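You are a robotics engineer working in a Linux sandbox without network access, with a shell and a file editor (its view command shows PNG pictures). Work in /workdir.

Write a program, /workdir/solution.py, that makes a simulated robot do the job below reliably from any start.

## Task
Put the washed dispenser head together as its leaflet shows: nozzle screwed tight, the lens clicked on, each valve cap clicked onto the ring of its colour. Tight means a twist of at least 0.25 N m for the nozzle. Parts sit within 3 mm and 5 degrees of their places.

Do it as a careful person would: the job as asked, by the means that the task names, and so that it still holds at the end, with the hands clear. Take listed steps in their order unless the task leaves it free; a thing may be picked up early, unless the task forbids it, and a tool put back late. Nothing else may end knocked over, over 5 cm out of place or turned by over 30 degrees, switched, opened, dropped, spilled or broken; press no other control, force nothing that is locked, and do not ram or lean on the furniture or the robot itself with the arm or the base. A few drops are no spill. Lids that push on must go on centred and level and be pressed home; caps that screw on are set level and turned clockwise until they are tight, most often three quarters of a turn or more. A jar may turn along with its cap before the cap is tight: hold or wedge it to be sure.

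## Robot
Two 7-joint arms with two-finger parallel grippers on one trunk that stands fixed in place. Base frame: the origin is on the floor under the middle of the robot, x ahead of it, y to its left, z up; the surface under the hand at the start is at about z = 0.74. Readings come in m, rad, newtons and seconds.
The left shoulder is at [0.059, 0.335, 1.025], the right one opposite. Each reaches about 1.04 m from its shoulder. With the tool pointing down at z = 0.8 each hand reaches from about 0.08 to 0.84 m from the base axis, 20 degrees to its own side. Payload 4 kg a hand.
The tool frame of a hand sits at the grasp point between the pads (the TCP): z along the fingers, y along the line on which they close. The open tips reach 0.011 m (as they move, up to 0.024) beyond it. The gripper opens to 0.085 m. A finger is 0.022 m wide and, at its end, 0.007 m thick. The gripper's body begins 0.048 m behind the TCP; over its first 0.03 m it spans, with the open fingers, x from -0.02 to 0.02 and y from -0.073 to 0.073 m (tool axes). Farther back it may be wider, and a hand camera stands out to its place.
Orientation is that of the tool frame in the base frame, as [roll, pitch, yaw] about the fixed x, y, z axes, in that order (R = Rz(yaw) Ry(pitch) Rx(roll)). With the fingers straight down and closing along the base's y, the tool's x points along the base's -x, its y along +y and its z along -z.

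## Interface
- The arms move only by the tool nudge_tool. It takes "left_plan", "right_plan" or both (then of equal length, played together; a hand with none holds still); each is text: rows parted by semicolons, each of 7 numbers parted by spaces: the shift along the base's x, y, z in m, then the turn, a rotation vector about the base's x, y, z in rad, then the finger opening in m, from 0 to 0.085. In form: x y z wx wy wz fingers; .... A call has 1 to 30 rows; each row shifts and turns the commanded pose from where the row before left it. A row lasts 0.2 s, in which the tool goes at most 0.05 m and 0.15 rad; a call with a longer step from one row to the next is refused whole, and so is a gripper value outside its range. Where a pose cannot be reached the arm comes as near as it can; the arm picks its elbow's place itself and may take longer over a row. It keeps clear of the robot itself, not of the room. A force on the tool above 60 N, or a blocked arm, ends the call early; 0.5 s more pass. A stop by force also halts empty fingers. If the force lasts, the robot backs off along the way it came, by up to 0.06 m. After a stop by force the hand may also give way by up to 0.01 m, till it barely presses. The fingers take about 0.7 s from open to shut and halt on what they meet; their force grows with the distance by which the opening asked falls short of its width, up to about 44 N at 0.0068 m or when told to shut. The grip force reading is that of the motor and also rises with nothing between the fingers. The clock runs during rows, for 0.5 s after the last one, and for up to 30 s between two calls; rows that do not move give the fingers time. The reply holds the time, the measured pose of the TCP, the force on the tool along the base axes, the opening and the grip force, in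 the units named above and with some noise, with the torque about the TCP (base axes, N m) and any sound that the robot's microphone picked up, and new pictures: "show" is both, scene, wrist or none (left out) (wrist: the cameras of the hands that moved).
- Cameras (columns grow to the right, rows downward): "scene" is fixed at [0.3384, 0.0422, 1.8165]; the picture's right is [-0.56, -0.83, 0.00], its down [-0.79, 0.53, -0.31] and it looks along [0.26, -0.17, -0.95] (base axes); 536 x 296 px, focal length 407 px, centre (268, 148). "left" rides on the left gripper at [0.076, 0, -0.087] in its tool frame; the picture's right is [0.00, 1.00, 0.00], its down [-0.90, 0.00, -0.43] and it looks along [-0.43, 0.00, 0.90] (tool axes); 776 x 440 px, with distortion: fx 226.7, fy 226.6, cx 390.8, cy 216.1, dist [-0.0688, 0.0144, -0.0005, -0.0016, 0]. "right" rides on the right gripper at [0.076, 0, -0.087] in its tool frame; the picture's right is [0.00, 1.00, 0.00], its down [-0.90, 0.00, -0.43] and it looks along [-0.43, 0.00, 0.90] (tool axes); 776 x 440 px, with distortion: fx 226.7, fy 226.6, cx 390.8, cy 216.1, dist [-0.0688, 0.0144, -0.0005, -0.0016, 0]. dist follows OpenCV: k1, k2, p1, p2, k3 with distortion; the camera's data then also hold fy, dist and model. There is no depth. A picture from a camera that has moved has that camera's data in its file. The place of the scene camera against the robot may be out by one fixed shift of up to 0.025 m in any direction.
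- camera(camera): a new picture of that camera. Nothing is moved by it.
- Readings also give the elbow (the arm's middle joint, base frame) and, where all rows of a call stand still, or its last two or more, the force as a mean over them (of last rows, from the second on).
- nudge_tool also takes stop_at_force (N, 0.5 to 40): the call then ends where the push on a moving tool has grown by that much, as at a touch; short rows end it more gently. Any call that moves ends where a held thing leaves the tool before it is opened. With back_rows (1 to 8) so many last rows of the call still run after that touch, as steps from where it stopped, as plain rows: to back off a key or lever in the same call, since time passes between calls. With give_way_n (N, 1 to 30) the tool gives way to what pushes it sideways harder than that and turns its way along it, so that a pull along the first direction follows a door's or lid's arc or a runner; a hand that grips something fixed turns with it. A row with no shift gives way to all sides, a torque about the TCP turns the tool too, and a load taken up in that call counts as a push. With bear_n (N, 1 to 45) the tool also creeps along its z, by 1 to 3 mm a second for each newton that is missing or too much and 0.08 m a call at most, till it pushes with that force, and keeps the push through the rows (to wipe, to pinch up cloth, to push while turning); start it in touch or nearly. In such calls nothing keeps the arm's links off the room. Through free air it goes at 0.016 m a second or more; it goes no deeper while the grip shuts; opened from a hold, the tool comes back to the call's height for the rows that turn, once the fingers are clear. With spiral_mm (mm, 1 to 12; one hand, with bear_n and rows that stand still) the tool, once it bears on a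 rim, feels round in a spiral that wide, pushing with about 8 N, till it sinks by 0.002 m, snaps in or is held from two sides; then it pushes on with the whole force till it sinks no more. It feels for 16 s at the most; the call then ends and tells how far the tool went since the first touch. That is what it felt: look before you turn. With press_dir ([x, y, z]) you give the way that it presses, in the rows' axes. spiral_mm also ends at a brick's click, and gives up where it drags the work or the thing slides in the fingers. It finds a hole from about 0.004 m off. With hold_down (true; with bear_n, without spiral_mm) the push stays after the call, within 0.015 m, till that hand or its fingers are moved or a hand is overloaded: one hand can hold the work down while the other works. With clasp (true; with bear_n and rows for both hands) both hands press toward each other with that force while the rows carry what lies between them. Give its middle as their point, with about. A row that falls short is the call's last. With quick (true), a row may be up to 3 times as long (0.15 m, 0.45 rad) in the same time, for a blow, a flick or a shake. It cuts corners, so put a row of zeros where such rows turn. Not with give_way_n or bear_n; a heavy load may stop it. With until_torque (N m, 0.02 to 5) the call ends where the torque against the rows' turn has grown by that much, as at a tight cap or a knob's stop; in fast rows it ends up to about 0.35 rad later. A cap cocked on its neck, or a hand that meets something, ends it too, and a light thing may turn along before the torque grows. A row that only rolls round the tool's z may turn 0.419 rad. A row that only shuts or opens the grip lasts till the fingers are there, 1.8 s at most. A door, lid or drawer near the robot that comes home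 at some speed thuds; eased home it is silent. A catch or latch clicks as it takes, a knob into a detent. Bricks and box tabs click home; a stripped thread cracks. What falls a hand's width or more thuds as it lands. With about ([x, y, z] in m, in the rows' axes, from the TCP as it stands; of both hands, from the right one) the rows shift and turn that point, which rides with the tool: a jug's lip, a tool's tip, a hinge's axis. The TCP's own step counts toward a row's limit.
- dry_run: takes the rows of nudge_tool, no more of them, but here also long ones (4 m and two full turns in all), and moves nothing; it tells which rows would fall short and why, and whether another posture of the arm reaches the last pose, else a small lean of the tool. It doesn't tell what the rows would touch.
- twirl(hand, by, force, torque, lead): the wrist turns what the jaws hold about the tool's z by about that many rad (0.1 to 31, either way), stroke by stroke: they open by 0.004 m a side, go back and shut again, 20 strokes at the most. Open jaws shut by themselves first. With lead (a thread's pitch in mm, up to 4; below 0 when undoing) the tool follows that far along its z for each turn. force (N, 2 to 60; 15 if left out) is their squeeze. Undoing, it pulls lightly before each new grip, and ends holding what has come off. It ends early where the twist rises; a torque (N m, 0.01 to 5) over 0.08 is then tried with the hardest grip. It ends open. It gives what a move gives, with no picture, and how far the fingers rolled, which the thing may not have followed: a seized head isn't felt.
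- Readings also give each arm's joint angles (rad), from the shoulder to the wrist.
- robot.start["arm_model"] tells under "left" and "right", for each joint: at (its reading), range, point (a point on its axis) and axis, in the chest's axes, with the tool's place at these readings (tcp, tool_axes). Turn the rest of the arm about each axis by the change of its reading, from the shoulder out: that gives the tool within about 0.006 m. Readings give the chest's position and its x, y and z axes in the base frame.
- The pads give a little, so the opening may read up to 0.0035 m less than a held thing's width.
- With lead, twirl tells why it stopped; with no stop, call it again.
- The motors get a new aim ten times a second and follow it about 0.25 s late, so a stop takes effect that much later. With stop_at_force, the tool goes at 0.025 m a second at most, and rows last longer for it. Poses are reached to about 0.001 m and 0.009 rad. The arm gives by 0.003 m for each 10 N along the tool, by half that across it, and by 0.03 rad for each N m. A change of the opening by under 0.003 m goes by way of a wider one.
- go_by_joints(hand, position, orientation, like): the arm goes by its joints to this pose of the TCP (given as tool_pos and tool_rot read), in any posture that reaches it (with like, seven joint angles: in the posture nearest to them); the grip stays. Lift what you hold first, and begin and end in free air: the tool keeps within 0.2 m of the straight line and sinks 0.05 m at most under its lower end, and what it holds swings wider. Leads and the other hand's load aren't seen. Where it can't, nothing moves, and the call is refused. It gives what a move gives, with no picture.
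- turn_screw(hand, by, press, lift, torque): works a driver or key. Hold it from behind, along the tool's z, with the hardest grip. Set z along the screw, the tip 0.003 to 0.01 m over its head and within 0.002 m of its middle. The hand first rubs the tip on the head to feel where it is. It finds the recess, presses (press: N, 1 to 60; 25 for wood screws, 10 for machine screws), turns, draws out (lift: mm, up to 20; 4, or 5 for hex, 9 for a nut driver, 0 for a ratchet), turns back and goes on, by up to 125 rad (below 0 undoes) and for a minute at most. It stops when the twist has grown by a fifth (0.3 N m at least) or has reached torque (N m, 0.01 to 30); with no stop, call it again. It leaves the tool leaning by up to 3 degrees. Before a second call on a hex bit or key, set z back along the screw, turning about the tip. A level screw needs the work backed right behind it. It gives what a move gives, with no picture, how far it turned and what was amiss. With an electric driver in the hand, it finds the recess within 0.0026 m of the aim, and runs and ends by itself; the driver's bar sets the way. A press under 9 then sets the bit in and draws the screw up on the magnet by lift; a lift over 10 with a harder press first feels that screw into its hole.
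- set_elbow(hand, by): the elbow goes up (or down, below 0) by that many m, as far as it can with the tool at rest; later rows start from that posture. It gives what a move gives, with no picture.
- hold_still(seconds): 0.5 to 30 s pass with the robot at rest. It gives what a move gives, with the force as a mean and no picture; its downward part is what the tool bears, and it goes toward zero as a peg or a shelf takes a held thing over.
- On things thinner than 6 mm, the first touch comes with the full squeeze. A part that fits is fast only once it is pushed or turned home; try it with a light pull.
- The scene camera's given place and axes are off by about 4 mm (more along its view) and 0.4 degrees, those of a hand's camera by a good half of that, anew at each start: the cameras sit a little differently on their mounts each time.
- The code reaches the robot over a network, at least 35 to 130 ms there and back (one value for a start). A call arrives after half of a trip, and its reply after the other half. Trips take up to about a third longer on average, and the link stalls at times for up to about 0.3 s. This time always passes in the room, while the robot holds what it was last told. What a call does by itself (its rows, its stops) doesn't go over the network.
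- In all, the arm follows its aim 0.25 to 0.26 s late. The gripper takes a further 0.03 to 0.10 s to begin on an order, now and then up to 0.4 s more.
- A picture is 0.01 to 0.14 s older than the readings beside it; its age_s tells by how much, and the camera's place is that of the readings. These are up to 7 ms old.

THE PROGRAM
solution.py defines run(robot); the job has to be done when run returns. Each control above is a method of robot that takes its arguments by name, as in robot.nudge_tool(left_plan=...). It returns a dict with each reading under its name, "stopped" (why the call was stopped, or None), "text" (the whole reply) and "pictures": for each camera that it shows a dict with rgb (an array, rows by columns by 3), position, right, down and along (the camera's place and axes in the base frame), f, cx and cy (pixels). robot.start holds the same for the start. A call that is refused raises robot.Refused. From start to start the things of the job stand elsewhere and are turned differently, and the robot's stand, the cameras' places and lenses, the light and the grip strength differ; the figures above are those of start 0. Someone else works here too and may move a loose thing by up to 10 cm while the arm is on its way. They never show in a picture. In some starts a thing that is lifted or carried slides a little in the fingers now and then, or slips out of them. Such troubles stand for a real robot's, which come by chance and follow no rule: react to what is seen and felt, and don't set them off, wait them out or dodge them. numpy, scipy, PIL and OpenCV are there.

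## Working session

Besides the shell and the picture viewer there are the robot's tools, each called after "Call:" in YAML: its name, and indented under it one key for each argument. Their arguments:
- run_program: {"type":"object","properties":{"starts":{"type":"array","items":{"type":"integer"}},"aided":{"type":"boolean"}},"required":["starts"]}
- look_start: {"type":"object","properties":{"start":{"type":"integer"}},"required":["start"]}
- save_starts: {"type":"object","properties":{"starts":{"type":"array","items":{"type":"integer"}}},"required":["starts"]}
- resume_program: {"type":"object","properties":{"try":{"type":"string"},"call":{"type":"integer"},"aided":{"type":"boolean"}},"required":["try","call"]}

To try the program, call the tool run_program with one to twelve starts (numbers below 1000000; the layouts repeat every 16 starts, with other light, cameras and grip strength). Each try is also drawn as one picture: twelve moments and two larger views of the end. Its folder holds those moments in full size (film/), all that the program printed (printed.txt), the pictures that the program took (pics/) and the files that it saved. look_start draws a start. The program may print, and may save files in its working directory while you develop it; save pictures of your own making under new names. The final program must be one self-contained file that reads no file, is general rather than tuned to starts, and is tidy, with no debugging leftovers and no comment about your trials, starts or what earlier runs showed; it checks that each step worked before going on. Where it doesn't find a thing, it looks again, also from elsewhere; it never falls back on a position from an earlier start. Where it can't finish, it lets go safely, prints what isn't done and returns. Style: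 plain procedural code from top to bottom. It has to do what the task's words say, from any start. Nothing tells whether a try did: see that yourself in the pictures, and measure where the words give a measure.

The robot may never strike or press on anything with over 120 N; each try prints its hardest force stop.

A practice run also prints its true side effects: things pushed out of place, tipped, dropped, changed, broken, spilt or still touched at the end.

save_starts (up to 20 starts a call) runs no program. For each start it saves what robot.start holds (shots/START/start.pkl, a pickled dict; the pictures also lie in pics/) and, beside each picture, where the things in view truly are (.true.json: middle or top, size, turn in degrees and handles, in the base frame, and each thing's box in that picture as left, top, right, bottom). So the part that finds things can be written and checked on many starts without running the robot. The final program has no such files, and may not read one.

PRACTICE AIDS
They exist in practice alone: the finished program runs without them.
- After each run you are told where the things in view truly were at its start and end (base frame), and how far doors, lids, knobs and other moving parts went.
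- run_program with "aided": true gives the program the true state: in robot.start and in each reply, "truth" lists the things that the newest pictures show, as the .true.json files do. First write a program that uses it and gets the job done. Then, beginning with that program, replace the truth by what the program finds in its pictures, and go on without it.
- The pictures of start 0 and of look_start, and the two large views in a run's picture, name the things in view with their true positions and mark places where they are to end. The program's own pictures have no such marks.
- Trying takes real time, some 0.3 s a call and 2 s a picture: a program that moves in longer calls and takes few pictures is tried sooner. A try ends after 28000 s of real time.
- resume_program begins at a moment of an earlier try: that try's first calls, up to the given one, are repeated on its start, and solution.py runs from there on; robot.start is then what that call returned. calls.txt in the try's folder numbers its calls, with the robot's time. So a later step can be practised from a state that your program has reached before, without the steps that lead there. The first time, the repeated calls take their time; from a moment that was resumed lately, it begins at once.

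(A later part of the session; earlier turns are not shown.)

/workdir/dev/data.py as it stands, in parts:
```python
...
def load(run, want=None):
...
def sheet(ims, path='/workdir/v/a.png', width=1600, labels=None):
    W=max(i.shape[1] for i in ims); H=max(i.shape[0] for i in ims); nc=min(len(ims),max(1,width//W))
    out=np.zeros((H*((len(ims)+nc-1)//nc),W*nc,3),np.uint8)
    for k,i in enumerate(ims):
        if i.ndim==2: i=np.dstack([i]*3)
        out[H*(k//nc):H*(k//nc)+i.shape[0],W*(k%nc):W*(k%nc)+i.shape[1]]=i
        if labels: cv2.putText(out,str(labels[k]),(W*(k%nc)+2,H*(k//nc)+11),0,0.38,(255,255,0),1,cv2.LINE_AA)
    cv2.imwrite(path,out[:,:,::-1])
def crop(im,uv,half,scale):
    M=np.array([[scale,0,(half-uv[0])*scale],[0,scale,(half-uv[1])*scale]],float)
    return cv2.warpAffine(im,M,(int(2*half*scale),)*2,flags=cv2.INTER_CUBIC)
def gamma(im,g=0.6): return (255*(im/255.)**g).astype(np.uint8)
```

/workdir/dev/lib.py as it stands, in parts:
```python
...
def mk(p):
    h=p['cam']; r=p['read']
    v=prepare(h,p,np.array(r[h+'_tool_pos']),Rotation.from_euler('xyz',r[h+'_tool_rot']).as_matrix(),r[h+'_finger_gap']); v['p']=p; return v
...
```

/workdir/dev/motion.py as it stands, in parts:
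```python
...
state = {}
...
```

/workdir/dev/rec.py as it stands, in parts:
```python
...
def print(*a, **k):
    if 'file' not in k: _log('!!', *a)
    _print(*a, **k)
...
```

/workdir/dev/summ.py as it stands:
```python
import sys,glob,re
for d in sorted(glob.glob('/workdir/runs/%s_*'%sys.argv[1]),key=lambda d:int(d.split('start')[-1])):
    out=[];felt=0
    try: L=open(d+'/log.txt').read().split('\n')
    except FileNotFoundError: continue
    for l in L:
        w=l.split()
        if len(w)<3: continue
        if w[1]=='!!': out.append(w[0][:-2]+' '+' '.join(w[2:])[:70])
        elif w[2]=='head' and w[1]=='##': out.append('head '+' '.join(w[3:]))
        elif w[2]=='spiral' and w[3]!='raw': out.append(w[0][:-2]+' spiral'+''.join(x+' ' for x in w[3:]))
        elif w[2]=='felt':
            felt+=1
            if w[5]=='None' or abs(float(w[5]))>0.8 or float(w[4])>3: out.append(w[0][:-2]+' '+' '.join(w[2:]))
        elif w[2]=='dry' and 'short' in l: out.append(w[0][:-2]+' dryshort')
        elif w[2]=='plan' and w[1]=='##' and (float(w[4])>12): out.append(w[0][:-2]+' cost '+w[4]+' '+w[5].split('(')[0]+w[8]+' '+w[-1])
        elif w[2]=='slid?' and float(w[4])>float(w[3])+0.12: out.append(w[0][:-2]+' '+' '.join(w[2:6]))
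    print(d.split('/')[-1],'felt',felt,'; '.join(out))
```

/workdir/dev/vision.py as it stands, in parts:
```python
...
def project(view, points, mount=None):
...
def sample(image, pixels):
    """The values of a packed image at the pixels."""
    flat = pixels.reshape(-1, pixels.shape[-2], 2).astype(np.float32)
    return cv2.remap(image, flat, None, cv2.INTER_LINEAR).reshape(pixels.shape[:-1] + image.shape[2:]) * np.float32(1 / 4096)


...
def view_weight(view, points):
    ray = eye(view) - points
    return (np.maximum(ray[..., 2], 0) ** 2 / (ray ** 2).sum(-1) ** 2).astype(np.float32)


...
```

Call:
run_program:
  starts: [19,71,67,32,51,75,76,77,78,79]
  aided: true

```text
start 19: the program ran to its end; ended at 1306 s after 656 calls; force stops 0; side effects: none; picture: runs/016_start19/film.png
truly, at the start (base frame, m): valve sleeve middle [0.464, 0.01, 0.76], turned 168.0 degrees; valve piston middle [0.523, 0.243, 0.764], turned 61.0 degrees; valve sleeve middle [0.776, 0.103, 0.76], turned 101.0 degrees; valve piston middle [0.618, 0.354, 0.764], turned -167.0 degrees; valve sleeve middle [0.762, 0.169, 0.76], turned 5.0 degrees; valve piston middle [0.782, -0.005, 0.764], turned -134.0 degrees; valve sleeve middle [0.584, -0.205, 0.76], turned 12.0 degrees; valve piston middle [0.77, -0.066, 0.764], turned 39.0 degrees; nozzle gasket middle [0.658, -0.255, 0.752], turned 77.0 degrees; diffuser middle [0.456, -0.057, 0.753], turned -178.0 degrees; yellow valve cap middle [0.493, -0.363, 0.756], turned -180.0 degrees; blue valve cap middle [0.477, -0.273, 0.756], turned -138.0 degrees; orange valve cap middle [0.662, -0.37, 0.756], turned -133.0 degrees; red valve cap middle [0.732, -0.343, 0.756], turned -41.0 degrees; nozzle middle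 [0.764, -0.213, 0.772], turned 69.0 degrees; pilot lens middle [0.542, -0.137, 0.751], turned 26.0 degrees
truly, at the end (base frame, m): valve sleeve middle [0.594, -0.058, 0.789], turned 98.0 degrees; valve piston middle [0.67, -0.058, 0.797], turned 126.0 degrees; valve sleeve middle [0.67, 0.018, 0.789], turned 35.0 degrees; valve piston middle [0.594, -0.057, 0.797], turned -163.0 degrees; valve sleeve middle [0.593, 0.018, 0.789], turned 5.0 degrees; valve piston middle [0.671, 0.018, 0.797], turned -177.0 degrees; valve sleeve middle [0.67, -0.058, 0.789], turned 10.0 degrees; valve piston middle [0.593, 0.018, 0.797], turned -29.0 degrees; diffuser middle [0.632, -0.02, 0.81], turned -180.0 degrees; yellow valve cap middle [0.594, 0.018, 0.811], turned 180.0 degrees; blue valve cap middle [0.67, 0.018, 0.811], turned 143.0 degrees; orange valve cap middle [0.67, -0.058, 0.811], turned -132.0 degrees; red valve cap middle [0.594, -0.058, 0.811], turned -87.0 degrees; nozzle middle [0.632, -0.02, 0.832], turned -3.0 degrees; pilot lens middle [0.571, -0.02, 0.806], turned 7.0 degrees; yellow syrup line middle [0.603, 0.566, 0.744]
nozzle: stopped in row 8 (right hand): the held thing left the tool
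nozzle: stopped in row 8 (right hand): the held thing left the tool
sleeve: it does not go into its seat
The dispenser head is together.

start 71: the program ran to its end; ended at 996 s after 532 calls; force stops 0; side effects: none; picture: runs/016_start71/film.png
truly, at the start (base frame, m): valve sleeve middle [0.424, 0.065, 0.76], turned 158.0 degrees; valve piston middle [0.54, 0.335, 0.764], turned 26.0 degrees; valve sleeve middle [0.69, 0.051, 0.76], turned 158.0 degrees; valve piston middle [0.448, 0.248, 0.764], turned -178.0 degrees; valve sleeve middle [0.546, 0.136, 0.76], turned -89.0 degrees; valve piston middle [0.716, 0.265, 0.764], turned -161.0 degrees; valve sleeve middle [0.559, 0.082, 0.76], turned -114.0 degrees; valve piston middle [0.545, -0.225, 0.764], turned 49.0 degrees; nozzle gasket middle [0.661, -0.283, 0.752], turned 104.0 degrees; diffuser middle [0.416, -0.291, 0.753], turned 105.0 degrees; yellow valve cap middle [0.839, -0.354, 0.756], turned -60.0 degrees; blue valve cap middle [0.579, -0.288, 0.756], turned -145.0 degrees; orange valve cap middle [0.648, -0.35, 0.756], turned -38.0 degrees; red valve cap middle [0.706, -0.42, 0.756], turned 13.0 degrees; nozzle middle [0.684, -0.202, 0.772], turned -67.0 degrees; pilot lens middle [0.348, -0.227, 0.751], turned -81.0 degrees
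truly, at the end (base frame, m): valve sleeve middle [0.544, -0.107, 0.789], turned 66.0 degrees; valve piston middle [0.62, -0.032, 0.797], turned 25.0 degrees; valve sleeve middle [0.62, -0.032, 0.789], turned 154.0 degrees; valve piston middle [0.544, -0.108, 0.797], turned -168.0 degrees; valve sleeve middle [0.543, -0.031, 0.789], turned -92.0 degrees; valve piston middle [0.543, -0.031, 0.797], turned -85.0 degrees; valve sleeve middle [0.62, -0.108, 0.789], turned -117.0 degrees; valve piston middle [0.62, -0.107, 0.797], turned 47.0 degrees; diffuser middle [0.582, -0.07, 0.81], turned 106.0 degrees; yellow valve cap middle [0.544, -0.032, 0.811], turned -90.0 degrees; blue valve cap middle [0.62, -0.032, 0.811], turned -145.0 degrees; orange valve cap middle [0.62, -0.108, 0.811], turned -37.0 degrees; red valve cap middle [0.544, -0.108, 0.811], turned -48.0 degrees; nozzle middle [0.582, -0.07, 0.832], turned -78.0 degrees; pilot lens middle [0.521, -0.07, 0.806], turned -91.0 degrees; yellow syrup line middle [0.553, 0.516, 0.744]
The dispenser head is together.

start 67: the program ran to its end; ended at 1002 s after 544 calls; force stops 0; side effects: none; picture: runs/016_start67/film.png
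truly, at the start (base frame, m): valve sleeve middle [0.464, 0.01, 0.76], turned 168.0 degrees; valve piston middle [0.523, 0.243, 0.764], turned 61.0 degrees; valve sleeve middle [0.776, 0.103, 0.76], turned 101.0 degrees; valve piston middle [0.618, 0.354, 0.764], turned -167.0 degrees; valve sleeve middle [0.762, 0.168, 0.76], turned 5.0 degrees; valve piston middle [0.782, -0.006, 0.764], turned -134.0 degrees; valve sleeve middle [0.584, -0.205, 0.76], turned 12.0 degrees; valve piston middle [0.77, -0.066, 0.764], turned 39.0 degrees; nozzle gasket middle [0.658, -0.256, 0.752], turned 77.0 degrees; diffuser middle [0.456, -0.057, 0.753], turned -178.0 degrees; yellow valve cap middle [0.493, -0.363, 0.756], turned -180.0 degrees; blue valve cap middle [0.477, -0.273, 0.756], turned -138.0 degrees; orange valve cap middle [0.662, -0.37, 0.756], turned -133.0 degrees; red valve cap middle [0.732, -0.343, 0.756], turned -41.0 degrees; nozzle middle [0.764, -0.214, 0.772], turned 69.0 degrees; pilot lens middle [0.542, -0.137, 0.751], turned 26.0 degrees
truly, at the end (base frame, m): valve sleeve middle [0.593, -0.059, 0.789], turned 85.0 degrees; valve piston middle [0.67, -0.058, 0.797], turned 122.0 degrees; valve sleeve middle [0.67, 0.018, 0.789], turned 28.0 degrees; valve piston middle [0.594, -0.059, 0.797], turned -161.0 degrees; valve sleeve middle [0.594, 0.019, 0.789], turned -3.0 degrees; valve piston middle [0.67, 0.019, 0.797], turned 159.0 degrees; valve sleeve middle [0.671, -0.058, 0.789], turned 13.0 degrees; valve piston middle [0.594, 0.019, 0.797], turned -3.0 degrees; nozzle gasket middle [0.632, -0.02, 0.797], turned 75.0 degrees; diffuser middle [0.632, -0.02, 0.81], turned -177.0 degrees; yellow valve cap middle [0.594, 0.018, 0.811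], turned -179.0 degrees; blue valve cap middle [0.67, 0.018, 0.811], turned 131.0 degrees; orange valve cap middle [0.67, -0.058, 0.811], turned -132.0 degrees; red valve cap middle [0.594, -0.058, 0.811], turned -91.0 degrees; nozzle middle [0.632, -0.02, 0.832], turned 60.0 degrees; pilot lens middle [0.571, -0.02, 0.806], turned 7.0 degrees
cap: it is not where it was seen
The dispenser head is together.

start 32: the program ran to its end; ended at 1658 s after 757 calls; force stops 0; side effects: none; picture: runs/016_start32/film.png
truly, at the start (base frame, m): valve sleeve middle [0.776, 0.214, 0.76], turned 22.0 degrees; valve piston middle [0.453, 0.018, 0.764], turned 163.0 degrees; valve sleeve middle [0.442, -0.093, 0.76], turned 19.0 degrees; valve piston middle [0.721, 0.167, 0.764], turned 95.0 degrees; valve sleeve middle [0.785, 0.303, 0.76], turned 180.0 degrees; valve piston middle [0.71, 0.033, 0.764], turned 120.0 degrees; valve sleeve middle [0.564, 0.105, 0.76], turned -26.0 degrees; valve piston middle [0.56, -0.173, 0.764], turned 115.0 degrees; nozzle gasket middle [0.705, -0.264, 0.752], turned 59.0 degrees; diffuser middle [0.632, -0.183, 0.753], turned -59.0 degrees; yellow valve cap middle [0.415, -0.475, 0.756], turned 26.0 degrees; blue valve cap middle [0.599, -0.398, 0.756], turned -115.0 degrees; orange valve cap middle [0.585, -0.458, 0.756], turned -90.0 degrees; red valve cap middle [0.584, -0.509, 0.756], turned 106.0 degrees; nozzle middle [0.509, -0.298, 0.772], turned 25.0 degrees; pilot lens middle [0.448, -0.189, 0.751], turned -20.0 degrees
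truly, at the end (base frame, m): valve sleeve middle [0.543, -0.032, 0.789], turned 1.0 degrees; valve piston middle [0.62, -0.108, 0.797], turned 159.0 degrees; valve sleeve middle [0.62, -0.108, 0.789], turned 18.0 degrees; valve piston middle [0.656, 0.174, 0.761], turned 108.0 degrees; valve sleeve middle [0.62, -0.031, 0.789], turned 90.0 degrees; valve piston middle [0.543, -0.032, 0.797], turned 122.0 degrees; valve sleeve middle [0.544, -0.108, 0.789], turned -108.0 degrees; valve piston middle [0.544, -0.108, 0.797], turned 117.0 degrees; nozzle gasket middle [0.582, -0.069, 0.797], turned 59.0 degrees; diffuser middle [0.582, -0.07, 0.81], turned -57.0 degrees; yellow valve cap middle [0.415, -0.475, 0.756], turned 26.0 degrees; blue valve cap middle [0.599, -0.398, 0.756], turned -115.0 degrees; orange valve cap middle [0.585, -0.458, 0.756], turned -90.0 degrees; red valve cap middle [0.584, -0.509, 0.756], turned 106.0 degrees; nozzle middle [0.582, -0.07, 0.832], turned 14.0 degrees; pilot lens middle [0.448, -0.189, 0.751], turned -20.0 degrees
sleeve: it has slid in the fingers
piston: stopped in row 9 (left hand): the held thing left the tool
piston: neither hand can take it
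piston: none is in sight
piston: it is not where it was seen
piston: it is not where it was seen
piston: none is in sight
piston: neither hand can take it
piston: it is not where it was seen
piston: it is not where it was seen
piston: none is in sight
piston: neither hand can take it
piston: it is not where it was seen
piston: the fingers met something on the way down
piston: it is not where it was seen
piston: none is in sight
piston: neither hand can take it
piston: it is not where it was seen
piston: it is not where it was seen
piston: it is not where it was seen
piston: it is not where it was seen
piston: none is in sight
piston: neither hand can take it
Not done: piston (blue), cap (orange), cap (red), cap (yellow), cap (blue), lens (post)

start 51: the program ran to its end; ended at 978 s after 532 calls; force stops 0; side effects: none; picture: runs/016_start51/film.png
truly, at the start (base frame, m): valve sleeve middle [0.464, 0.01, 0.76], turned 168.0 degrees; valve piston middle [0.523, 0.243, 0.764], turned 61.0 degrees; valve sleeve middle [0.776, 0.103, 0.76], turned 101.0 degrees; valve piston middle [0.618, 0.354, 0.764], turned -167.0 degrees; valve sleeve middle [0.762, 0.169, 0.76], turned 5.0 degrees; valve piston middle [0.782, -0.005, 0.764], turned -134.0 degrees; valve sleeve middle [0.584, -0.205, 0.76], turned 12.0 degrees; valve piston middle [0.77, -0.066, 0.764], turned 39.0 degrees; nozzle gasket middle [0.658, -0.255, 0.752], turned 77.0 degrees; diffuser middle [0.456, -0.057, 0.753], turned -178.0 degrees; yellow valve cap middle [0.493, -0.363, 0.756], turned -180.0 degrees; blue valve cap middle [0.477, -0.273, 0.756], turned -138.0 degrees; orange valve cap middle [0.662, -0.37, 0.756], turned -133.0 degrees; red valve cap middle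 [0.732, -0.343, 0.756], turned -41.0 degrees; nozzle middle [0.764, -0.213, 0.772], turned 69.0 degrees; pilot lens middle [0.542, -0.137, 0.751], turned 26.0 degrees
truly, at the end (base frame, m): valve sleeve middle [0.594, -0.058, 0.789], turned 93.0 degrees; valve piston middle [0.67, -0.058, 0.797], turned 127.0 degrees; valve sleeve middle [0.67, 0.019, 0.789], turned 34.0 degrees; valve piston middle [0.595, -0.058, 0.797], turned -162.0 degrees; valve sleeve middle [0.594, 0.018, 0.789], turned 5.0 degrees; valve piston middle [0.671, 0.019, 0.797], turned 175.0 degrees; valve sleeve middle [0.67, -0.057, 0.789], turned 15.0 degrees; valve piston middle [0.594, 0.018, 0.797], turned -32.0 degrees; nozzle gasket middle [0.632, -0.019, 0.797], turned 78.0 degrees; diffuser middle [0.632, -0.019, 0.81], turned -180.0 degrees; yellow valve cap middle [0.594, 0.018, 0.811], turned 179.0 degrees; blue valve cap middle [0.67, 0.018, 0.811], turned 143.0 degrees; orange valve cap middle [0.67, -0.058, 0.811], turned -125.0 degrees; red valve cap middle [0.594, -0.058, 0.811], turned -91.0 degrees; nozzle middle [0.632, -0.02, 0.832], turned 59.0 degrees; pilot lens middle [0.571, -0.02, 0.806], turned 7.0 degrees
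The dispenser head is together.

start 75: the program ran to its end; ended at 1354 s after 704 calls; force stops 0; side effects: none; picture: runs/016_start75/film.png
truly, at the start (base frame, m): valve sleeve middle [0.694, 0.389, 0.76], turned 53.0 degrees; valve piston middle [0.433, 0.136, 0.764], turned -151.0 degrees; valve sleeve middle [0.342, 0.26, 0.76], turned 129.0 degrees; valve piston middle [0.607, 0.213, 0.764], turned 170.0 degrees; valve sleeve middle [0.623, 0.449, 0.76], turned -136.0 degrees; valve piston middle [0.522, 0.223, 0.764], turned 22.0 degrees; valve sleeve middle [0.721, 0.278, 0.76], turned 16.0 degrees; valve piston middle [0.549, 0.31, 0.747], turned 76.0 degrees; nozzle gasket middle [0.589, -0.158, 0.752], turned 116.0 degrees; diffuser middle [0.67, -0.083, 0.753], turned 85.0 degrees; yellow valve cap middle [0.555, -0.077, 0.756], turned -124.0 degrees; blue valve cap middle [0.431, 0.075, 0.756], turned 164.0 degrees; orange valve cap middle [0.658, -0.217, 0.756], turned -10.0 degrees; red valve cap middle [0.695, -0.026, 0.756], turned -17.0 degrees; nozzle middle [0.483, -0.157, 0.772], turned -44.0 degrees; pilot lens middle [0.692, -0.288, 0.751], turned 26.0 degrees
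truly, at the end (base frame, m): valve sleeve middle [0.62, 0.119, 0.789], turned -138.0 degrees; valve piston middle [0.621, 0.119, 0.797], turned 19.0 degrees; diffuser middle [0.582, 0.08, 0.81], turned 83.0 degrees; yellow valve cap middle [0.544, 0.118, 0.811], turned -125.0 degrees; blue valve cap middle [0.62, 0.118, 0.811], turned 165.0 degrees; orange valve cap middle [0.62, 0.042, 0.811], turned -10.0 degrees; red valve cap middle [0.544, 0.042, 0.811], turned 29.0 degrees; nozzle middle [0.582, 0.08, 0.832], turned -54.0 degrees; pilot lens middle [0.521, 0.08, 0.806], turned 37.0 degrees; carrier sled middle [0.552, -0.54, 0.761], turned -90.0 degrees; piston rack middle [0.52, 0.372, 0.752], turned -107.0 degrees; yellow syrup line middle [0.553, 0.666, 0.744]; yellow connector middle [0.658, 0.624, 0.748], turned 90.0 degrees
diffuser: it is not where it was seen
piston: the hand could not reach its aim
piston: it is not where it was seen
piston: it is not where it was seen
piston: the fingers met something on the way down
piston: it is not where it was seen
piston: it is not where it was seen
piston: the fingers met something on the way down
piston: it is not where it was seen
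piston: it is not where it was seen
The dispenser head is together.

start 76: the program ran to its end; ended at 936 s after 524 calls; force stops 0; side effects: none; picture: runs/016_start76/film.png
truly, at the start (base frame, m): valve sleeve middle [0.476, 0.342, 0.76], turned 167.0 degrees; valve piston middle [0.419, 0.078, 0.764], turned -50.0 degrees; valve sleeve middle [0.688, 0.268, 0.76], turned -158.0 degrees; valve piston middle [0.473, 0.254, 0.764], turned 82.0 degrees; valve sleeve middle [0.474, -0.006, 0.76], turned 70.0 degrees; valve piston middle [0.421, 0.119, 0.764], turned 168.0 degrees; valve sleeve middle [0.422, -0.05, 0.76], turned -55.0 degrees; valve piston middle [0.461, 0.106, 0.764], turned 85.0 degrees; nozzle gasket middle [0.539, -0.151, 0.752], turned 121.0 degrees; diffuser middle [0.737, -0.39, 0.753], turned 46.0 degrees; yellow valve cap middle [0.614, -0.143, 0.756], turned 149.0 degrees; blue valve cap middle [0.685, -0.209, 0.756], turned 144.0 degrees; orange valve cap middle [0.349, -0.037, 0.756], turned -35.0 degrees; red valve cap middle [0.361, -0.202, 0.756], turned 99.0 degrees; nozzle middle [0.703, -0.117, 0.772], turned 42.0 degrees; pilot lens middle [0.686, -0.271, 0.751], turned -54.0 degrees
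truly, at the end (base frame, m): valve sleeve middle [0.544, 0.068, 0.789], turned 170.0 degrees; valve piston middle [0.543, -0.008, 0.797], turned 83.0 degrees; valve sleeve middle [0.544, -0.008, 0.789], turned -58.0 degrees; valve piston middle [0.544, 0.068, 0.797], turned -174.0 degrees; nozzle gasket middle [0.582, 0.03, 0.797], turned 118.0 degrees; diffuser middle [0.583, 0.03, 0.81], turned 45.0 degrees; yellow valve cap middle [0.544, 0.068, 0.811], turned 149.0 degrees; blue valve cap middle [0.62, 0.068, 0.811], turned 55.0 degrees; orange valve cap middle [0.62, -0.008, 0.811], turned 46.0 degrees; red valve cap middle [0.544, -0.008, 0.811], turned 98.0 degrees; nozzle middle [0.582, 0.03, 0.832], turned 33.0 degrees; pilot lens middle [0.521, 0.03, 0.806], turned -43.0 degrees; carrier sled middle [0.552, -0.59, 0.761], turned -90.0 degrees; yellow syrup line middle [0.553, 0.616, 0.744]; yellow connector middle [0.658, 0.574, 0.748], turned 90.0 degrees
The dispenser head is together.

start 77: the program ran to its end; ended at 1151 s after 630 calls; force stops 0; side effects: none; picture: runs/016_start77/film.png
truly, at the start (base frame, m): valve sleeve middle [0.5, 0.046, 0.76], turned 44.0 degrees; valve piston middle [0.597, 0.132, 0.764], turned -179.0 degrees; valve sleeve middle [0.547, 0.208, 0.76], turned -27.0 degrees; valve piston middle [0.505, 0.367, 0.764], turned 105.0 degrees; valve sleeve middle [0.581, -0.151, 0.76], turned -86.0 degrees; valve piston middle [0.763, 0.136, 0.764], turned -119.0 degrees; valve sleeve middle [0.785, 0.178, 0.76], turned -162.0 degrees; valve piston middle [0.793, 0.018, 0.764], turned -170.0 degrees; nozzle gasket middle [0.567, -0.257, 0.752], turned 94.0 degrees; diffuser middle [0.457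, -0.027, 0.753], turned 23.0 degrees; yellow valve cap middle [0.37, -0.27, 0.756], turned 54.0 degrees; blue valve cap middle [0.65, -0.291, 0.756], turned -140.0 degrees; orange valve cap middle [0.421, -0.135, 0.756], turned 131.0 degrees; red valve cap middle [0.479, -0.219, 0.756], turned 91.0 degrees; nozzle middle [0.764, -0.241, 0.772], turned -154.0 degrees; pilot lens middle [0.627, -0.341, 0.751], turned -37.0 degrees
truly, at the end (base frame, m): valve sleeve middle [0.67, 0.019, 0.789], turned 149.0 degrees; valve piston middle [0.67, 0.019, 0.797], turned 143.0 degrees; diffuser middle [0.632, -0.019, 0.81], turned 24.0 degrees; yellow valve cap middle [0.594, 0.018, 0.811], turned 54.0 degrees; blue valve cap middle [0.67, 0.018, 0.811], turned 144.0 degrees; orange valve cap middle [0.67, -0.058, 0.811], turned 130.0 degrees; red valve cap middle [0.594, -0.058, 0.811], turned 2.0 degrees; nozzle middle [0.632, -0.02, 0.832], turned 90.0 degrees; yellow syrup line middle [0.603, 0.566, 0.744]; carrier sled middle [0.602, -0.64, 0.761], turned -90.0 degrees
nozzle: stopped in row 8 (right hand): the held thing left the tool
cap: it has slid in the fingers
cap: it has slid in the fingers
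The dispenser head is together.

start 78: the program ran to its end; ended at 1004 s after 536 calls; force stops 0; side effects: none; picture: runs/016_start78/film.png
truly, at the start (base frame, m): valve sleeve middle [0.418, 0.105, 0.76], turned -9.0 degrees; valve piston middle [0.531, 0.195, 0.764], turned -83.0 degrees; valve sleeve middle [0.396, 0.192, 0.76], turned -92.0 degrees; valve piston middle [0.645, 0.398, 0.764], turned -82.0 degrees; valve sleeve middle [0.472, 0.225, 0.76], turned 152.0 degrees; valve piston middle [0.736, 0.393, 0.764], turned 30.0 degrees; valve sleeve middle [0.689, 0.091, 0.76], turned -166.0 degrees; valve piston middle [0.571, 0.15, 0.764], turned 153.0 degrees; nozzle gasket middle [0.576, -0.187, 0.752], turned 74.0 degrees; diffuser middle [0.442, -0.231, 0.753], turned -73.0 degrees; yellow valve cap middle [0.636, -0.487, 0.756], turned 17.0 degrees; blue valve cap middle [0.392, -0.474, 0.756], turned -70.0 degrees; orange valve cap middle [0.345, -0.367, 0.756], turned -58.0 degrees; red valve cap middle [0.344, -0.256, 0.756], turned -144.0 degrees; nozzle middle [0.401, -0.141, 0.772], turned 142.0 degrees; pilot lens middle [0.679, -0.338, 0.751], turned 151.0 degrees
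truly, at the end (base frame, m): valve piston middle [0.544, -0.059, 0.797], turned -80.0 degrees; valve sleeve middle [0.544, -0.058, 0.789], turned -177.0 degrees; valve piston middle [0.544, 0.018, 0.797], turned 1.0 degrees; valve sleeve middle [0.544, 0.018, 0.789], turned 148.0 degrees; nozzle gasket middle [0.581, -0.02, 0.797], turned 75.0 degrees; yellow valve cap middle [0.544, 0.018, 0.811], turned 16.0 degrees; blue valve cap middle [0.62, 0.018, 0.811], turned -141.0 degrees; orange valve cap middle [0.62, -0.058, 0.811], turned -58.0 degrees; red valve cap middle [0.544, -0.058, 0.811], turned -144.0 degrees; nozzle middle [0.582, -0.02, 0.832], turned 134.0 degrees; pilot lens middle [0.521, -0.02, 0.806], turned 132.0 degrees; yellow syrup line middle [0.553, 0.566, 0.744]; carrier sled middle [0.552, -0.64, 0.761], turned -90.0 degrees; yellow connector middle [0.658, 0.524, 0.748], turned 90.0 degrees; yellow connector middle [0.658, 0.608, 0.748], turned 90.0 degrees
The dispenser head is together.

start 79: the program ran to its end; ended at 978 s after 543 calls; force stops 0; side effects: none; picture: runs/016_start79/film.png
truly, at the start (base frame, m): valve sleeve middle [0.501, 0.347, 0.76], turned 4.0 degrees; valve piston middle [0.688, 0.286, 0.764], turned -73.0 degrees; valve sleeve middle [0.42, 0.058, 0.76], turned 31.0 degrees; valve piston middle [0.671, 0.128, 0.764], turned -97.0 degrees; valve sleeve middle [0.743, 0.242, 0.76], turned -154.0 degrees; valve piston middle [0.526, 0.236, 0.764], turned 20.0 degrees; valve sleeve middle [0.455, 0.152, 0.76], turned 21.0 degrees; valve piston middle [0.704, 0.363, 0.764], turned -77.0 degrees; nozzle gasket middle [0.598, -0.215, 0.752], turned 101.0 degrees; diffuser middle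 [0.341, -0.163, 0.753], turned -133.0 degrees; yellow valve cap middle [0.438, 0.004, 0.756], turned 106.0 degrees; blue valve cap middle [0.752, -0.209, 0.756], turned 121.0 degrees; orange valve cap middle [0.461, -0.174, 0.756], turned 14.0 degrees; red valve cap middle [0.696, -0.31, 0.756], turned 164.0 degrees; nozzle middle [0.708, -0.079, 0.772], turned 61.0 degrees; pilot lens middle [0.59, -0.328, 0.751], turned -123.0 degrees
truly, at the end (base frame, m): valve sleeve middle [0.62, -0.008, 0.789], turned 29.0 degrees; valve piston middle [0.62, -0.008, 0.797], turned -45.0 degrees; valve sleeve middle [0.62, 0.068, 0.789], turned -144.0 degrees; valve piston middle [0.544, -0.008, 0.797], turned 14.0 degrees; valve sleeve middle [0.544, -0.008, 0.789], turned -57.0 degrees; valve piston middle [0.62, 0.068, 0.797], turned -74.0 degrees; nozzle gasket middle [0.582, 0.03, 0.797], turned 105.0 degrees; yellow valve cap middle [0.544, 0.068, 0.811], turned 106.0 degrees; blue valve cap middle [0.62, 0.068, 0.811], turned 111.0 degrees; orange valve cap middle [0.62, -0.008, 0.811], turned 94.0 degrees; red valve cap middle [0.544, -0.008, 0.811], turned 163.0 degrees; nozzle middle [0.582, 0.03, 0.832], turned 50.0 degrees; carrier sled middle [0.552, -0.59, 0.761], turned -90.0 degrees; yellow syrup line middle [0.553, 0.616, 0.744]; yellow connector middle [0.658, 0.574, 0.748], turned 90.0 degrees
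piston: it has slid in the fingers
The dispenser head is together.
```

```bash
cd /workdir/dev; python summ.py 016; grep -n '##\|!!' ../runs/016_start32/log.txt | awk '$2>600 || $1+0>0' | sed -n '/left the tool/,$p' | cut -c1-330 | head -60
```

```text
016_start19 felt 16 head [631.95 -19.77 795.18 0.31] 0.75; 279 nozzle: stopped in row 8 (right hand): the held thing left the tool; 293 cost 22.90 nozzle/t90 False; 314 cost 22.60 nozzle/t90 False; 382 nozzle: stopped in row 8 (right hand): the held thing left the tool; 703 spiral[-0.75 0.42 9.8 ] ; 765 spiral[ 8.97 8.77 25.92] ; 783 spiral[ 8.78 8.32 25.92] ; 783 sleeve: it does not go into its seat; 874 spiral[-0.61 -0.65 12.36] ; 1306 The dispenser head is together.
016_start32 felt 10 head [582.13 -69.75 795.08 1.26] 0.78; 246 spiral[0.09 0.37 5.2 ] ; 568 slid? 0.39 0.68 1.20; 568 sleeve: it has slid in the fingers; 735 piston: stopped in row 9 (left hand): the held thing left the tool; 793 piston: neither hand can take it; 793 piston: none is in sight; 919 piston: it is not where it was seen; 936 piston: it is not where it was seen; 947 piston: none is in sight; 1054 piston: neither hand can take it; 1070 piston: it is not where it was seen; 1095 piston: it is not where it was seen; 1105 piston: none is in sight; 1213 piston: neither hand can take it; 1228 piston: it is not where it was seen; 1242 cost 198.20 piston/t85 False; 1279 cost 221.70 piston/t85 False; 1289 piston: the fingers met something on the way down; 1316 piston: it is not where it was seen; 1327 piston: none is in sight; 1430 piston: neither hand can take it; 1430 cost 198.50 piston/t115 False; 1448 piston: it is not where it was seen; 1461 cost 66.00 piston/t85 False; 1470 piston: it is not where it was seen; 1493 piston: it is not where it was seen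; 1518 piston: it is not where it was seen; 1529 piston: none is in sight; 1637 piston: neither hand can take it; 1657 Not done: piston (blue), cap (orange), cap (red), cap (yellow), cap (b
016_start51 felt 16 head [631.97 -19.71 795.08 0.32] 0.74; 794 spiral[-0.61 -0.43 1.71] ; 881 spiral[0.07 0.38 1.8 ] ; 978 The dispenser head is together.
016_start67 felt 16 head [631.99 -20.03 795.08 0.05] 0.74; 855 cap: it is not where it was seen; 946 spiral[ 0.08 -0.23 1.5 ] ; 1001 The dispenser head is together.
016_start71 felt 16 head [582.07 -69.67 794.88 0.86] 0.78; 211 spiral[-0.52 -0.21 4.8 ] ; 854 spiral[ 0.03 0.03 -0. ] ; 995 The dispenser head is together.
016_start75 felt 16 head [582. 80.23 795.18 -0.39] 0.78; 227 diffuser: it is not where it was seen; 574 spiral[-0.02 -0.1 9.6 ] ; 752 piston: the hand could not reach its aim; 758 piston: it is not where it was seen; 776 cost 20.20 piston/t85 False; 787 piston: it is not where it was seen; 800 cost 224.30 piston/t85 False; 821 cost 224.40 piston/t85 False; 832 piston: the fingers met something on the way down; 851 piston: it is not where it was seen; 862 cost 195.90 piston/t85 False; 868 piston: it is not where it was seen; 880 cost 157.70 piston/t85 False; 898 dryshort; 898 dryshort; 898 dryshort; 898 dryshort; 898 dryshort; 898 dryshort; 898 dryshort; 898 cost 267.10 piston/t85 False; 912 piston: the fingers met something on the way down; 936 piston: it is not where it was seen; 952 piston: it is not where it was seen; 963 cost 20.40 piston/t85 False; 983 cost 19.60 piston/t85 False; 1151 spiral[ 0.04 0.05 -0.3 ] ; 1241 spiral[0.31 0.02 1. ] ; 1353 The dispenser head is together.
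016_start76 felt 16 head [581.96 30.1 795.18 0.11] 0.74; 435 spiral[-0.82 -0.12 10.12] ; 936 The dispenser head is together.
016_start77 felt 16 head [632.01 -19.72 794.98 0.36] 0.75; 262 nozzle: stopped in row 8 (right hand): the held thing left the tool; 277 cost 19.30 nozzle/t90 False; 299 cost 20.00 nozzle/t90 False; 999 slid? 0.28 0.70 -2.40; 999 cap: it has slid in the fingers; 1041 slid? 0.12 0.61 -2.40; 1041 cap: it has slid in the fingers; 1086 spiral[ 0.05 -0.38 1.1 ] ; 1151 The dispenser head is together.
016_start78 felt 16 head [582.03 -19.71 794.98 1.31] 0.74; 217 spiral[ 0.1 -0.52 5.7 ] ; 581 spiral[ 0.16 -0.11 8.3 ] ; 799 spiral[ 0.52 -0.24 1.5 ] ; 986 spiral[ 0.03 -0.37 -0.1 ] ; 1003 The dispenser head is together.
016_start79 felt 16 head [582.01 30.3 795.08 0.64] 0.74; 710 slid? 0.21 0.66 2.00; 710 piston: it has slid in the fingers; 825 slid? 0.67 0.81 -0.40; 881 spiral[ 0.47 -0.03 1.4 ] ; 978 The dispenser head is together.
474: 735.2 !! piston: stopped in row 9 (left hand): the held thing left the tool
484: 750.5 ## found ['piston/(708.7 32.7 764 t0 d0 s0.48 T3.6)']
485: 750.5 ## plan left 4.90 piston/(708.7 32.7 764 t0 d0 s0.48 T3.6) [ 0.71  0.03  0.79  2.44 -0.15] [ 0.54 -0.03  0.84  2.44 -0.15] True
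488: 759.6 ## seen piston/(709.9 32.5 764 t0 d0 s0.77 T3.6)
489: 759.6 ## dry every row is in reach
490: 759.6 ## plan left 4.40 piston/(710.0 32.5 764 t0 d0 s0.77 T3.6) [ 0.71  0.03  0.79  2.44 -0.15] [ 0.54 -0.03  0.84  2.44 -0.15] True
494: 764.2 ## seen piston/(708.8 32.7 764 t0 d0 s0.51 T3.6)
498: 769.3 ## seen piston/(709.9 32.7 764 t0 d0 s0.53 T3.6)
501: 771.2 ## held [-2.36  0.   23.93] [ 0.15  0.01 -0.99] 16.90
505: 775.4 ## slid? 0.64 0.67 -0.40 [-3.17  0.02  3.88]
513: 782.8 ## centred [-0.26 -1.07 39.2 ]
515: 786.0 ## down 3.00 [-0.9 -0.2 14.1] -0.78 [ 2.8  0.5 -1.3]
521: 793.5 ## felt piston 3.00 0.41 False
522: 793.5 !! piston: neither hand can take it
523: 793.5 !! piston: none is in sight
562: 870.8 ## found ['cap/ora(585.1 -458.1 756 t0 d0 s0.75 T6.8)', 'cap/yel(415.0 -475.6 756 t0 d0 s0.77 T6.5)', 'cap/blu(599.4 -398.5 756 t0 d0 s0.71 T6.4)', 'cap/red(583.9 -509.9 756 t0 d0 s0.71 T6.4)', 'lens/(447.8 -188.7 751 t0 d0 s0.73 T4.0)']
571: 902.8 ## found ['lens/(448.0 -188.9 751 t0 d0 s0.80 T4.6)']
572: 902.8 ## found ['piston/(493.6 -113.8 802 t85 d-89 s0.34 T2.2)', 'piston/(491.1 -27.0 816 t70 d88 s0.49 T3.8)']
573: 902.8 ## found []
574: 902.8 ## plan right 5.90 piston/(491.1 -27.0 816 t70 d88 s0.49 T3.8) [ 0.49 -0.03  0.83 -1.61  0.55] [ 0.42  0.01  0.77 -1.57 -0.67] False
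577: 919.0 ## seen piston/(488.3 -30.2 816 t70 d88 s0.09 T3.8)
578: 919.0 !! piston: it is not where it was seen
587: 931.7 ## found ['piston/(387.5 -18.2 764 t0 d0 s0.28 T1.7)']
588: 931.7 ## plan right 2.20 piston/(387.5 -18.2 764 t0 d0 s0.28 T1.7) [ 0.39 -0.02  0.79  0.    0.  ] [ 0.62 -0.03  0.83 -2.27  0.  ] True
591: 936.6 ## seen piston/(382.7 -22.4 764 t0 d0 s0.01 T1.7)
592: 936.6 !! piston: it is not where it was seen
601: 947.2 ## found []
602: 947.2 !! piston: none is in sight
641:1023.0 ## found ['cap/ora(584.7 -458.3 756 t0 d0 s0.75 T6.6)', 'cap/yel(414.9 -475.6 756 t0 d0 s0.75 T6.6)', 'cap/blu(598.9 -398.1 756 t0 d0 s0.72 T6.3)', 'cap/red(583.7 -510.0 756 t0 d0 s0.70 T6.2)', 'lens/(447.6 -188.8 751 t0 d0 s0.73 T4.2)', 'piston/(883.6 434.1 764 t0 d0 s0.28 T1.8)', 'piston/(364.8 -173.2 747 t85 d118 s
650:1054.8 ## found ['lens/(447.9 -189.4 751 t0 d0 s0.76 T4.3)', 'piston/(449.5 -173.3 764 t0 d0 s0.28 T1.7)']
651:1054.8 ## found []
652:1054.8 ## found ['piston/(545.9 -165.3 755 t85 d-7 s0.24 T1.4)']
653:1054.8 !! piston: neither hand can take it
654:1054.8 ## plan left 2.40 piston/(449.5 -173.3 764 t0 d0 s0.28 T1.7) [ 0.45 -0.17  0.79  0.87  0.  ] [ 0.62 -0.03  0.83  0.87  0.  ] True
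657:1070.7 ## seen piston/(453.7 -172.9 764 t0 d0 s0.12 T1.7)
658:1070.7 !! piston: it is not where it was seen
669:1090.5 ## found ['lens/(447.9 -189.0 751 t0 d0 s0.73 T4.0)', 'piston/(339.0 -187.9 764 t0 d0 s0.32 T2.0)']
670:1090.5 ## plan right 2.80 piston/(339.0 -187.9 764 t0 d0 s0.32 T2.0) [ 0.34 -0.19  0.79 -0.35  0.  ] [ 0.62 -0.03  0.83 -2.27  0.  ] True
673:1095.0 ## seen piston/(334.2 -183.1 764 t0 d0 s0.01 T2.0)
674:1095.0 !! piston: it is not where it was seen
683:1105.5 ## found ['lens/(447.8 -189.0 751 t0 d0 s0.72 T4.1)']
684:1105.5 !! piston: none is in sight
723:1181.3 ## found ['cap/yel(415.0 -475.8 756 t0 d0 s0.77 T6.7)', 'cap/ora(584.9 -458.0 756 t0 d0 s0.75 T6.7)', 'cap/red(583.6 -509.8 756 t0 d0 s0.71 T6.4)', 'cap/blu(599.1 -397.9 756 t0 d0 s0.71 T6.2)', 'lens/(447.9 -188.9 751 t0 d0 s0.69 T3.9)', 'piston/(806.9 96.5 747 t85 d85 s0.35 T2.3)', 'piston/(376.8 -151.2 747 t85 d122 
732:1213.0 ## found ['lens/(447.8 -189.2 751 t0 d0 s0.74 T4.1)', 'piston/(450.3 -173.6 764 t0 d0 s0.26 T0.6)']
733:1213.0 ## found ['piston/(667.8 -18.9 802 t85 d-79 s0.23 T1.3)']
734:1213.0 ## found ['piston/(673.2 -21.5 775 t123 d85 s0.31 T1.9)']
735:1213.0 !! piston: neither hand can take it
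736:1213.0 ## plan left 7.40 piston/(673.2 -21.5 775 t123 d85 s0.31 T1.9) [ 0.67 -0.01  0.78  1.49 -1.22] [0.45 0.1  0.77 2.97 0.35] False
739:1228.1 ## seen piston/(676.9 -17.4 775 t123 d85 s0.17 T1.9)
740:1228.1 !! piston: it is not where it was seen
749:1242.4 ## found ['piston/(645.3 -151.8 747 t85 d3 s0.36 T1.7)']
750:1242.4 ## plan right 198.20 piston/(645.3 -151.8 747 t85 d3 s0.36 T1.7) [ 0.65 -0.16  0.77 -4.66  0.3 ] [ 0.4  -0.12  0.77 -1.57  0.3 ] False
755:1262.8 ## seen piston/(647.6 -151.4 747 t85 d3 s0.37 T1.7)
761:1279.0 ## lying piston/(647.4 -151.5 747 t85 d1 s0.24 T1.7) [np.float64(-0.13223161162258254), np.float64(-0.07882993315968304)]
762:1279.0 ## dry every row is in reach
763:1279.0 ## plan right 221.70 piston/(647.4 -151.5 747 t85 d1 s0.24 T1.7) [ 0.65 -0.16  0.77 -4.7   0.3 ] [ 0.4  -0.12  0.77 -1.57  0.3 ] False
767:1286.0 ## seen piston/(647.4 -150.1 747 t85 d1 s0.41 T1.7)
770:1289.9 !! piston: the fingers met something on the way down
780:1309.9 ## found []
781:1309.9 ## plan right 6.10 piston/(376.8 -151.2 747 t85 d122 s0.29 T1.4) [ 0.38 -0.15  0.77 -1.02  0.55] [ 0.42 -0.08  0.77 -1.57 -0.93] False
```

View /workdir/runs/016_start32/film.png

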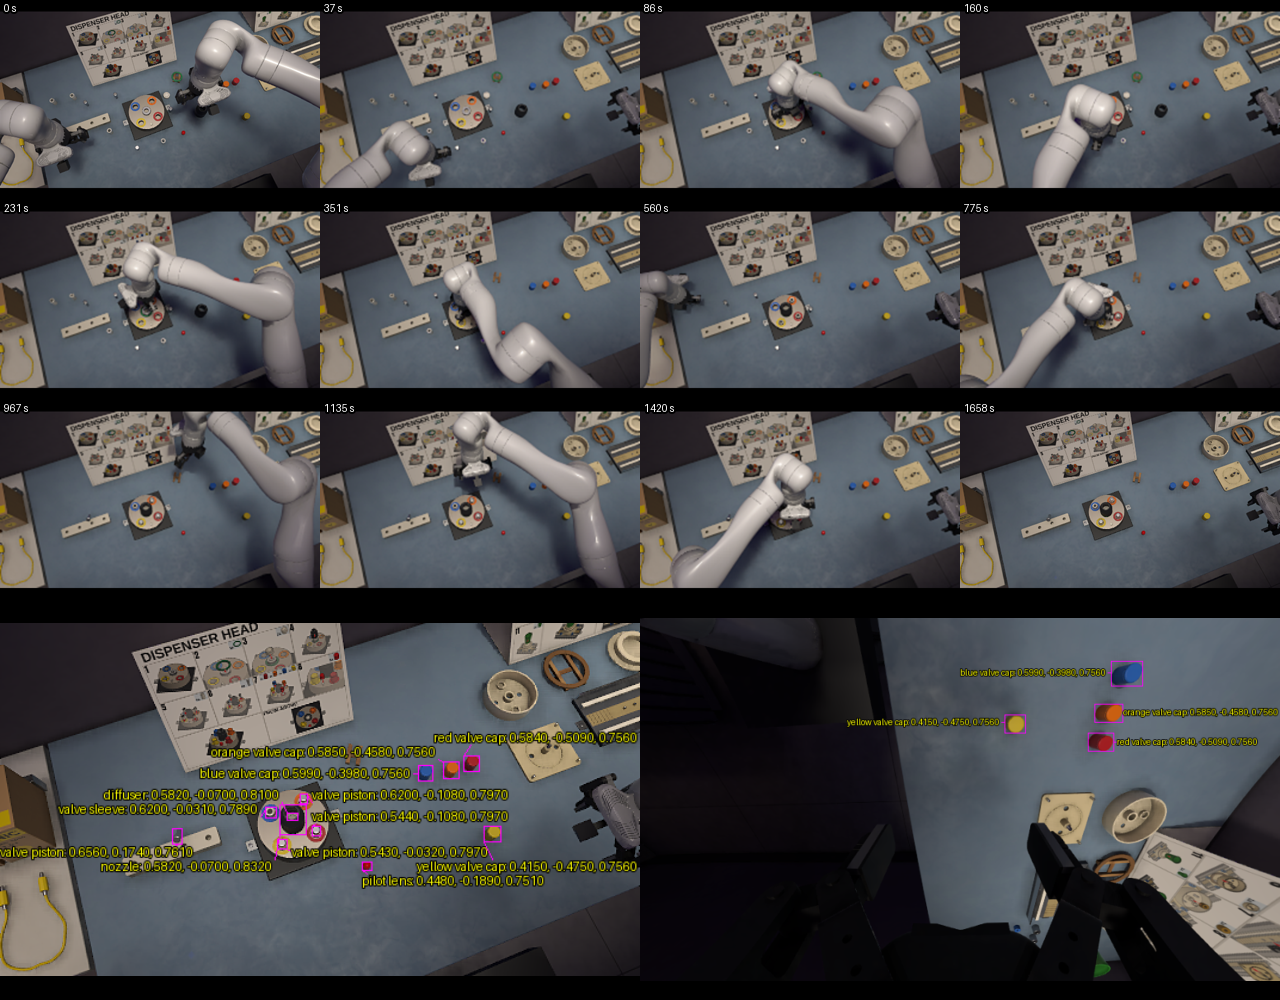

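```bash
cd /workdir/dev; cat data.py; sed -n 455,485p ../runs/016_start32/log.txt | cut -c1-300
```

```text
import pickle, cv2, numpy as np, glob
def load(run, want=None):
    out=[]
    with open(f'/workdir/runs/{run}/pics.rec','rb') as f:
        while True:
            try: q=pickle.load(f)
            except EOFError: break
            q['i']=len(out); q['run']=run
            if want is None or want(q): q['rgb']=cv2.imdecode(q.pop('png'),cv2.IMREAD_COLOR)
            out.append(q)
    return [q for q in out if 'rgb' in q]
def sheet(ims, path='/workdir/v/a.png', width=1600, labels=None):
    W=max(i.shape[1] for i in ims); H=max(i.shape[0] for i in ims); nc=min(len(ims),max(1,width//W))
    out=np.zeros((H*((len(ims)+nc-1)//nc),W*nc,3),np.uint8)
    for k,i in enumerate(ims):
        if i.ndim==2: i=np.dstack([i]*3)
        out[H*(k//nc):H*(k//nc)+i.shape[0],W*(k%nc):W*(k%nc)+i.shape[1]]=i
        if labels: cv2.putText(out,str(labels[k]),(W*(k%nc)+2,H*(k//nc)+11),0,0.38,(255,255,0),1,cv2.LINE_AA)
    cv2.imwrite(path,out[:,:,::-1])
def crop(im,uv,half,scale):
    M=np.array([[scale,0,(half-uv[0])*scale],[0,scale,(half-uv[1])*scale]],float)
    return cv2.warpAffine(im,M,(int(2*half*scale),)*2,flags=cv2.INTER_CUBIC)
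def gamma(im,g=0.6): return (255*(im/255.)**g).astype(np.uint8)
 707.6   c348 go_by r 1  [ 319.8 -520.5 1020.3] [-0.8  0.   0.6] 0.1 [-1.5  0.2 -1.   1.9  0.1  1.2  2. ] 
 714.3   c349 nudge l 17  [670.7 224.3 873.5] [0.7 0.2 0.1] 0.3 [-0.1  1.  -0.6  1.   0.5  1.3  0.4] 
 719.1   c350 nudge l 1 {'show': 'wrist'} [670.7 224.3 873.6] [ 0.1 -0.2 -0.2] 0.3 [-0.1  1.  -0.6  1.   0.5  1.3  0.4] 
 720.6 ## seen piston/(721.2 166.9 764 t0 d0 s0.71 T4.0)
 720.6 ## dry every row is in reach
 720.6 ## plan left 2.30 piston/(721.2 166.9 764 t0 d0 s0.71 T4.0) [0.72 0.17 0.79 2.27 0.  ] [ 0.54 -0.03  0.83  2.27  0.  ] True
 720.6   c352 nudge l 3  [721.  166.1 874.3] [1.2 0.6 0.2] 26.5 [ 0.1  1.1 -0.5  0.6  0.5  1.5  0.5] 
 723.0   c353 nudge l 1  [720.7 166.3 855.5] [ 0.7 -0.6  1. ] 26.5 [ 0.1  1.1 -0.5  0.7  0.5  1.4  0.5] 
 723.8   c354 nudge l 1 {'show': 'wrist'} [720.5 166.3 854.5] [-0.4  0.1  0.1] 26.5 [ 0.1  1.1 -0.5  0.7  0.5  1.4  0.5] 
 724.6 ## seen piston/(721.2 166.7 764 t0 d0 s0.58 T4.0)
 724.6   c355 nudge l 1  [721.4 167.1 855.7] [-0.1  0.4  0.9] 26.5 [ 0.1  1.1 -0.5  0.7  0.5  1.4  0.5] 
 725.5   c356 nudge l 2 {'stop_at_force': 5.0} [720.8 167.5 789.3] [ 0.5  0.3 -0.7] 26.5 [ 0.1  1.2 -0.5  0.7  0.5  1.3  0.4] 
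 728.8   c357 nudge l 1 {'show': 'wrist'} [720.8 167.4 789.7] [ 0.  -0.7 -0.4] 26.5 [ 0.1  1.2 -0.5  0.7  0.5  1.3  0.4] 
 729.6 ## seen piston/(721.0 166.6 764 t0 d0 s0.67 T4.0)
 729.6   c358 nudge l 1  [721.  167.5 789.8] [ 0.6 -0.9  0.6] 26.5 [ 0.1  1.2 -0.5  0.7  0.5  1.3  0.4] 
 730.5   c359 nudge l 1  [722.1 167.3 789.6] [0.2 0.4 1.2] 16.4 [ 0.1  1.2 -0.5  0.7  0.5  1.3  0.4] 
 731.7 ## held [-0.31  0.   25.52] [ 0.    0.01 -1.  ] 16.40
 731.7   c360 nudge l 2 {'stop_at_force': 12.0} [721.4 166.8 798.4] [ 0.4  0.3 -0.1] 16.4 [ 0.1  1.2 -0.5  0.7  0.5  1.3  0.4] 
 732.8   c361 nudge l 10  [593.6  54.4 923.1] [-0.2 -2.2  0.4] 0.0 [ 0.2  0.9 -0.6  1.1  0.4  1.3  0.1] stopped in row 9 (left hand): the held thing left the tool; the commanded pose is now the measured one
 735.2 !! piston: stopped in row 9 (left hand): the held thing left the tool
 735.2   c362 nudge l 3  [596.   59.3 921.5] [0.2 0.3 0.1] 0.0 [ 0.2  0.9 -0.6  1.1  0.4  1.3  0.1] 
 736.4   c363 nudge l 20  [550.9  54.  930.5] [0.  0.8 0.3] 85.2 [ 0.   0.9 -1.1  1.2  0.8  1.4  2.2] 
 741.0   c364 nudge l 1 {'show': 'wrist'} [550.9  53.6 930.6] [0.1 0.9 0. ] 85.2 [ 0.   0.9 -1.1  1.2  0.8  1.4  2.2] 
 741.9   c365 nudge l 5  [650.7 151.3 928.7] [-0.1 -0.6 -0.4] 85.2 [-0.1  1.  -1.   0.9  0.8  1.5  2.3] 
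 743.6   c366 nudge l 1 {'show': 'wrist'} [650.6 151.1 929.1] [-0.4 -0.4  0.1] 85.2 [-0.1  1.  -1.   0.9  0.8  1.5  2.3] 
 744.4   c367 nudge l 5  [649.6  -5.3 931. ] [-0.3 -0.7  0.8] 85.2 [ 0.4  1.1 -0.9  0.5  0.8  1.7  2.2] 
 746.5   c368 nudge l 1 {'show': 'wrist'} [649.6  -5.  930.9] [-0.1  1.   0.6] 85.2 [ 0.4  1.1 -0.9  0.5  0.8  1.7  2.2] 
 747.4   c369 nudge l 7  [703.  111.  931.6] [ 0.2 -0.4  0.1] 85.2 [ 0.2  1.1 -0.9  0.5  0.8  1.7  1.8] 
 749.7   c370 nudge l 1 {'show': 'wrist'} [702.7 110.7 930.9] [-0.1 -0.1 -0.5] 85.2 [ 0.2  1.1 -0.9  0.5  0.8  1.7  1.8] 
 750.5 ## found ['piston/(708.7 32.7 764 t0 d0 s0.48 T3.6)']
 750.5 ## plan left 4.90 piston/(708.7 32.7 764 t0 d0 s0.48 T3.6) [ 0.71  0.03  0.79  2.44 -0.15] [ 0.54 -0.03  0.84  2.44 -0.15] True
```

```bash
cd /workdir/dev; cat > t43.py <<'E'
from lib import *
ps=load('016_start32',lambda q:735<q['read']['t']<1100)
state.update({k:ps[0]['state'][k] for k in('head','table','mount')})
P=np.array([0.656,0.174,0.761])
V=[mk(p) for p in ps]
W=sorted(V,key=lambda v:-view_weight(v,P)*sample(v['clear'],project(v,P[None,None]))[0,0])[:12]
sheet([gamma(crop(v['p']['rgb'],project(v,P[None])[0],50,4),0.8) for v in W],labels=['%s %.0f'%(v['p']['tag'],v['p']['read']['t']) for v in W])
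for t in W[0]['p']['truth']: 
    if 'piston' in t['name']: print(t)
E
OMP_NUM_THREADS=1 python t43.py
```

```text
{'name': 'valve piston', 'centre': [0.62, -0.108, 0.797], 'size': [0.017, 0.017, 0.048], 'yaw': 159.0, 'tilt': 0, 'foot_top_z': [0.773, 0.821]}
{'name': 'valve piston', 'centre': [0.656, 0.174, 0.761], 'size': [0.017, 0.017, 0.048], 'yaw': 108.0, 'tilt': 42, 'foot_top_z': [0.735, 0.787]}
{'name': 'valve piston', 'centre': [0.543, -0.032, 0.797], 'size': [0.017, 0.017, 0.048], 'yaw': 122.0, 'tilt': 0, 'foot_top_z': [0.773, 0.821]}
{'name': 'valve piston', 'centre': [0.544, -0.108, 0.797], 'size': [0.017, 0.017, 0.048], 'yaw': 117.0, 'tilt': 0, 'foot_top_z': [0.773, 0.821]}
```

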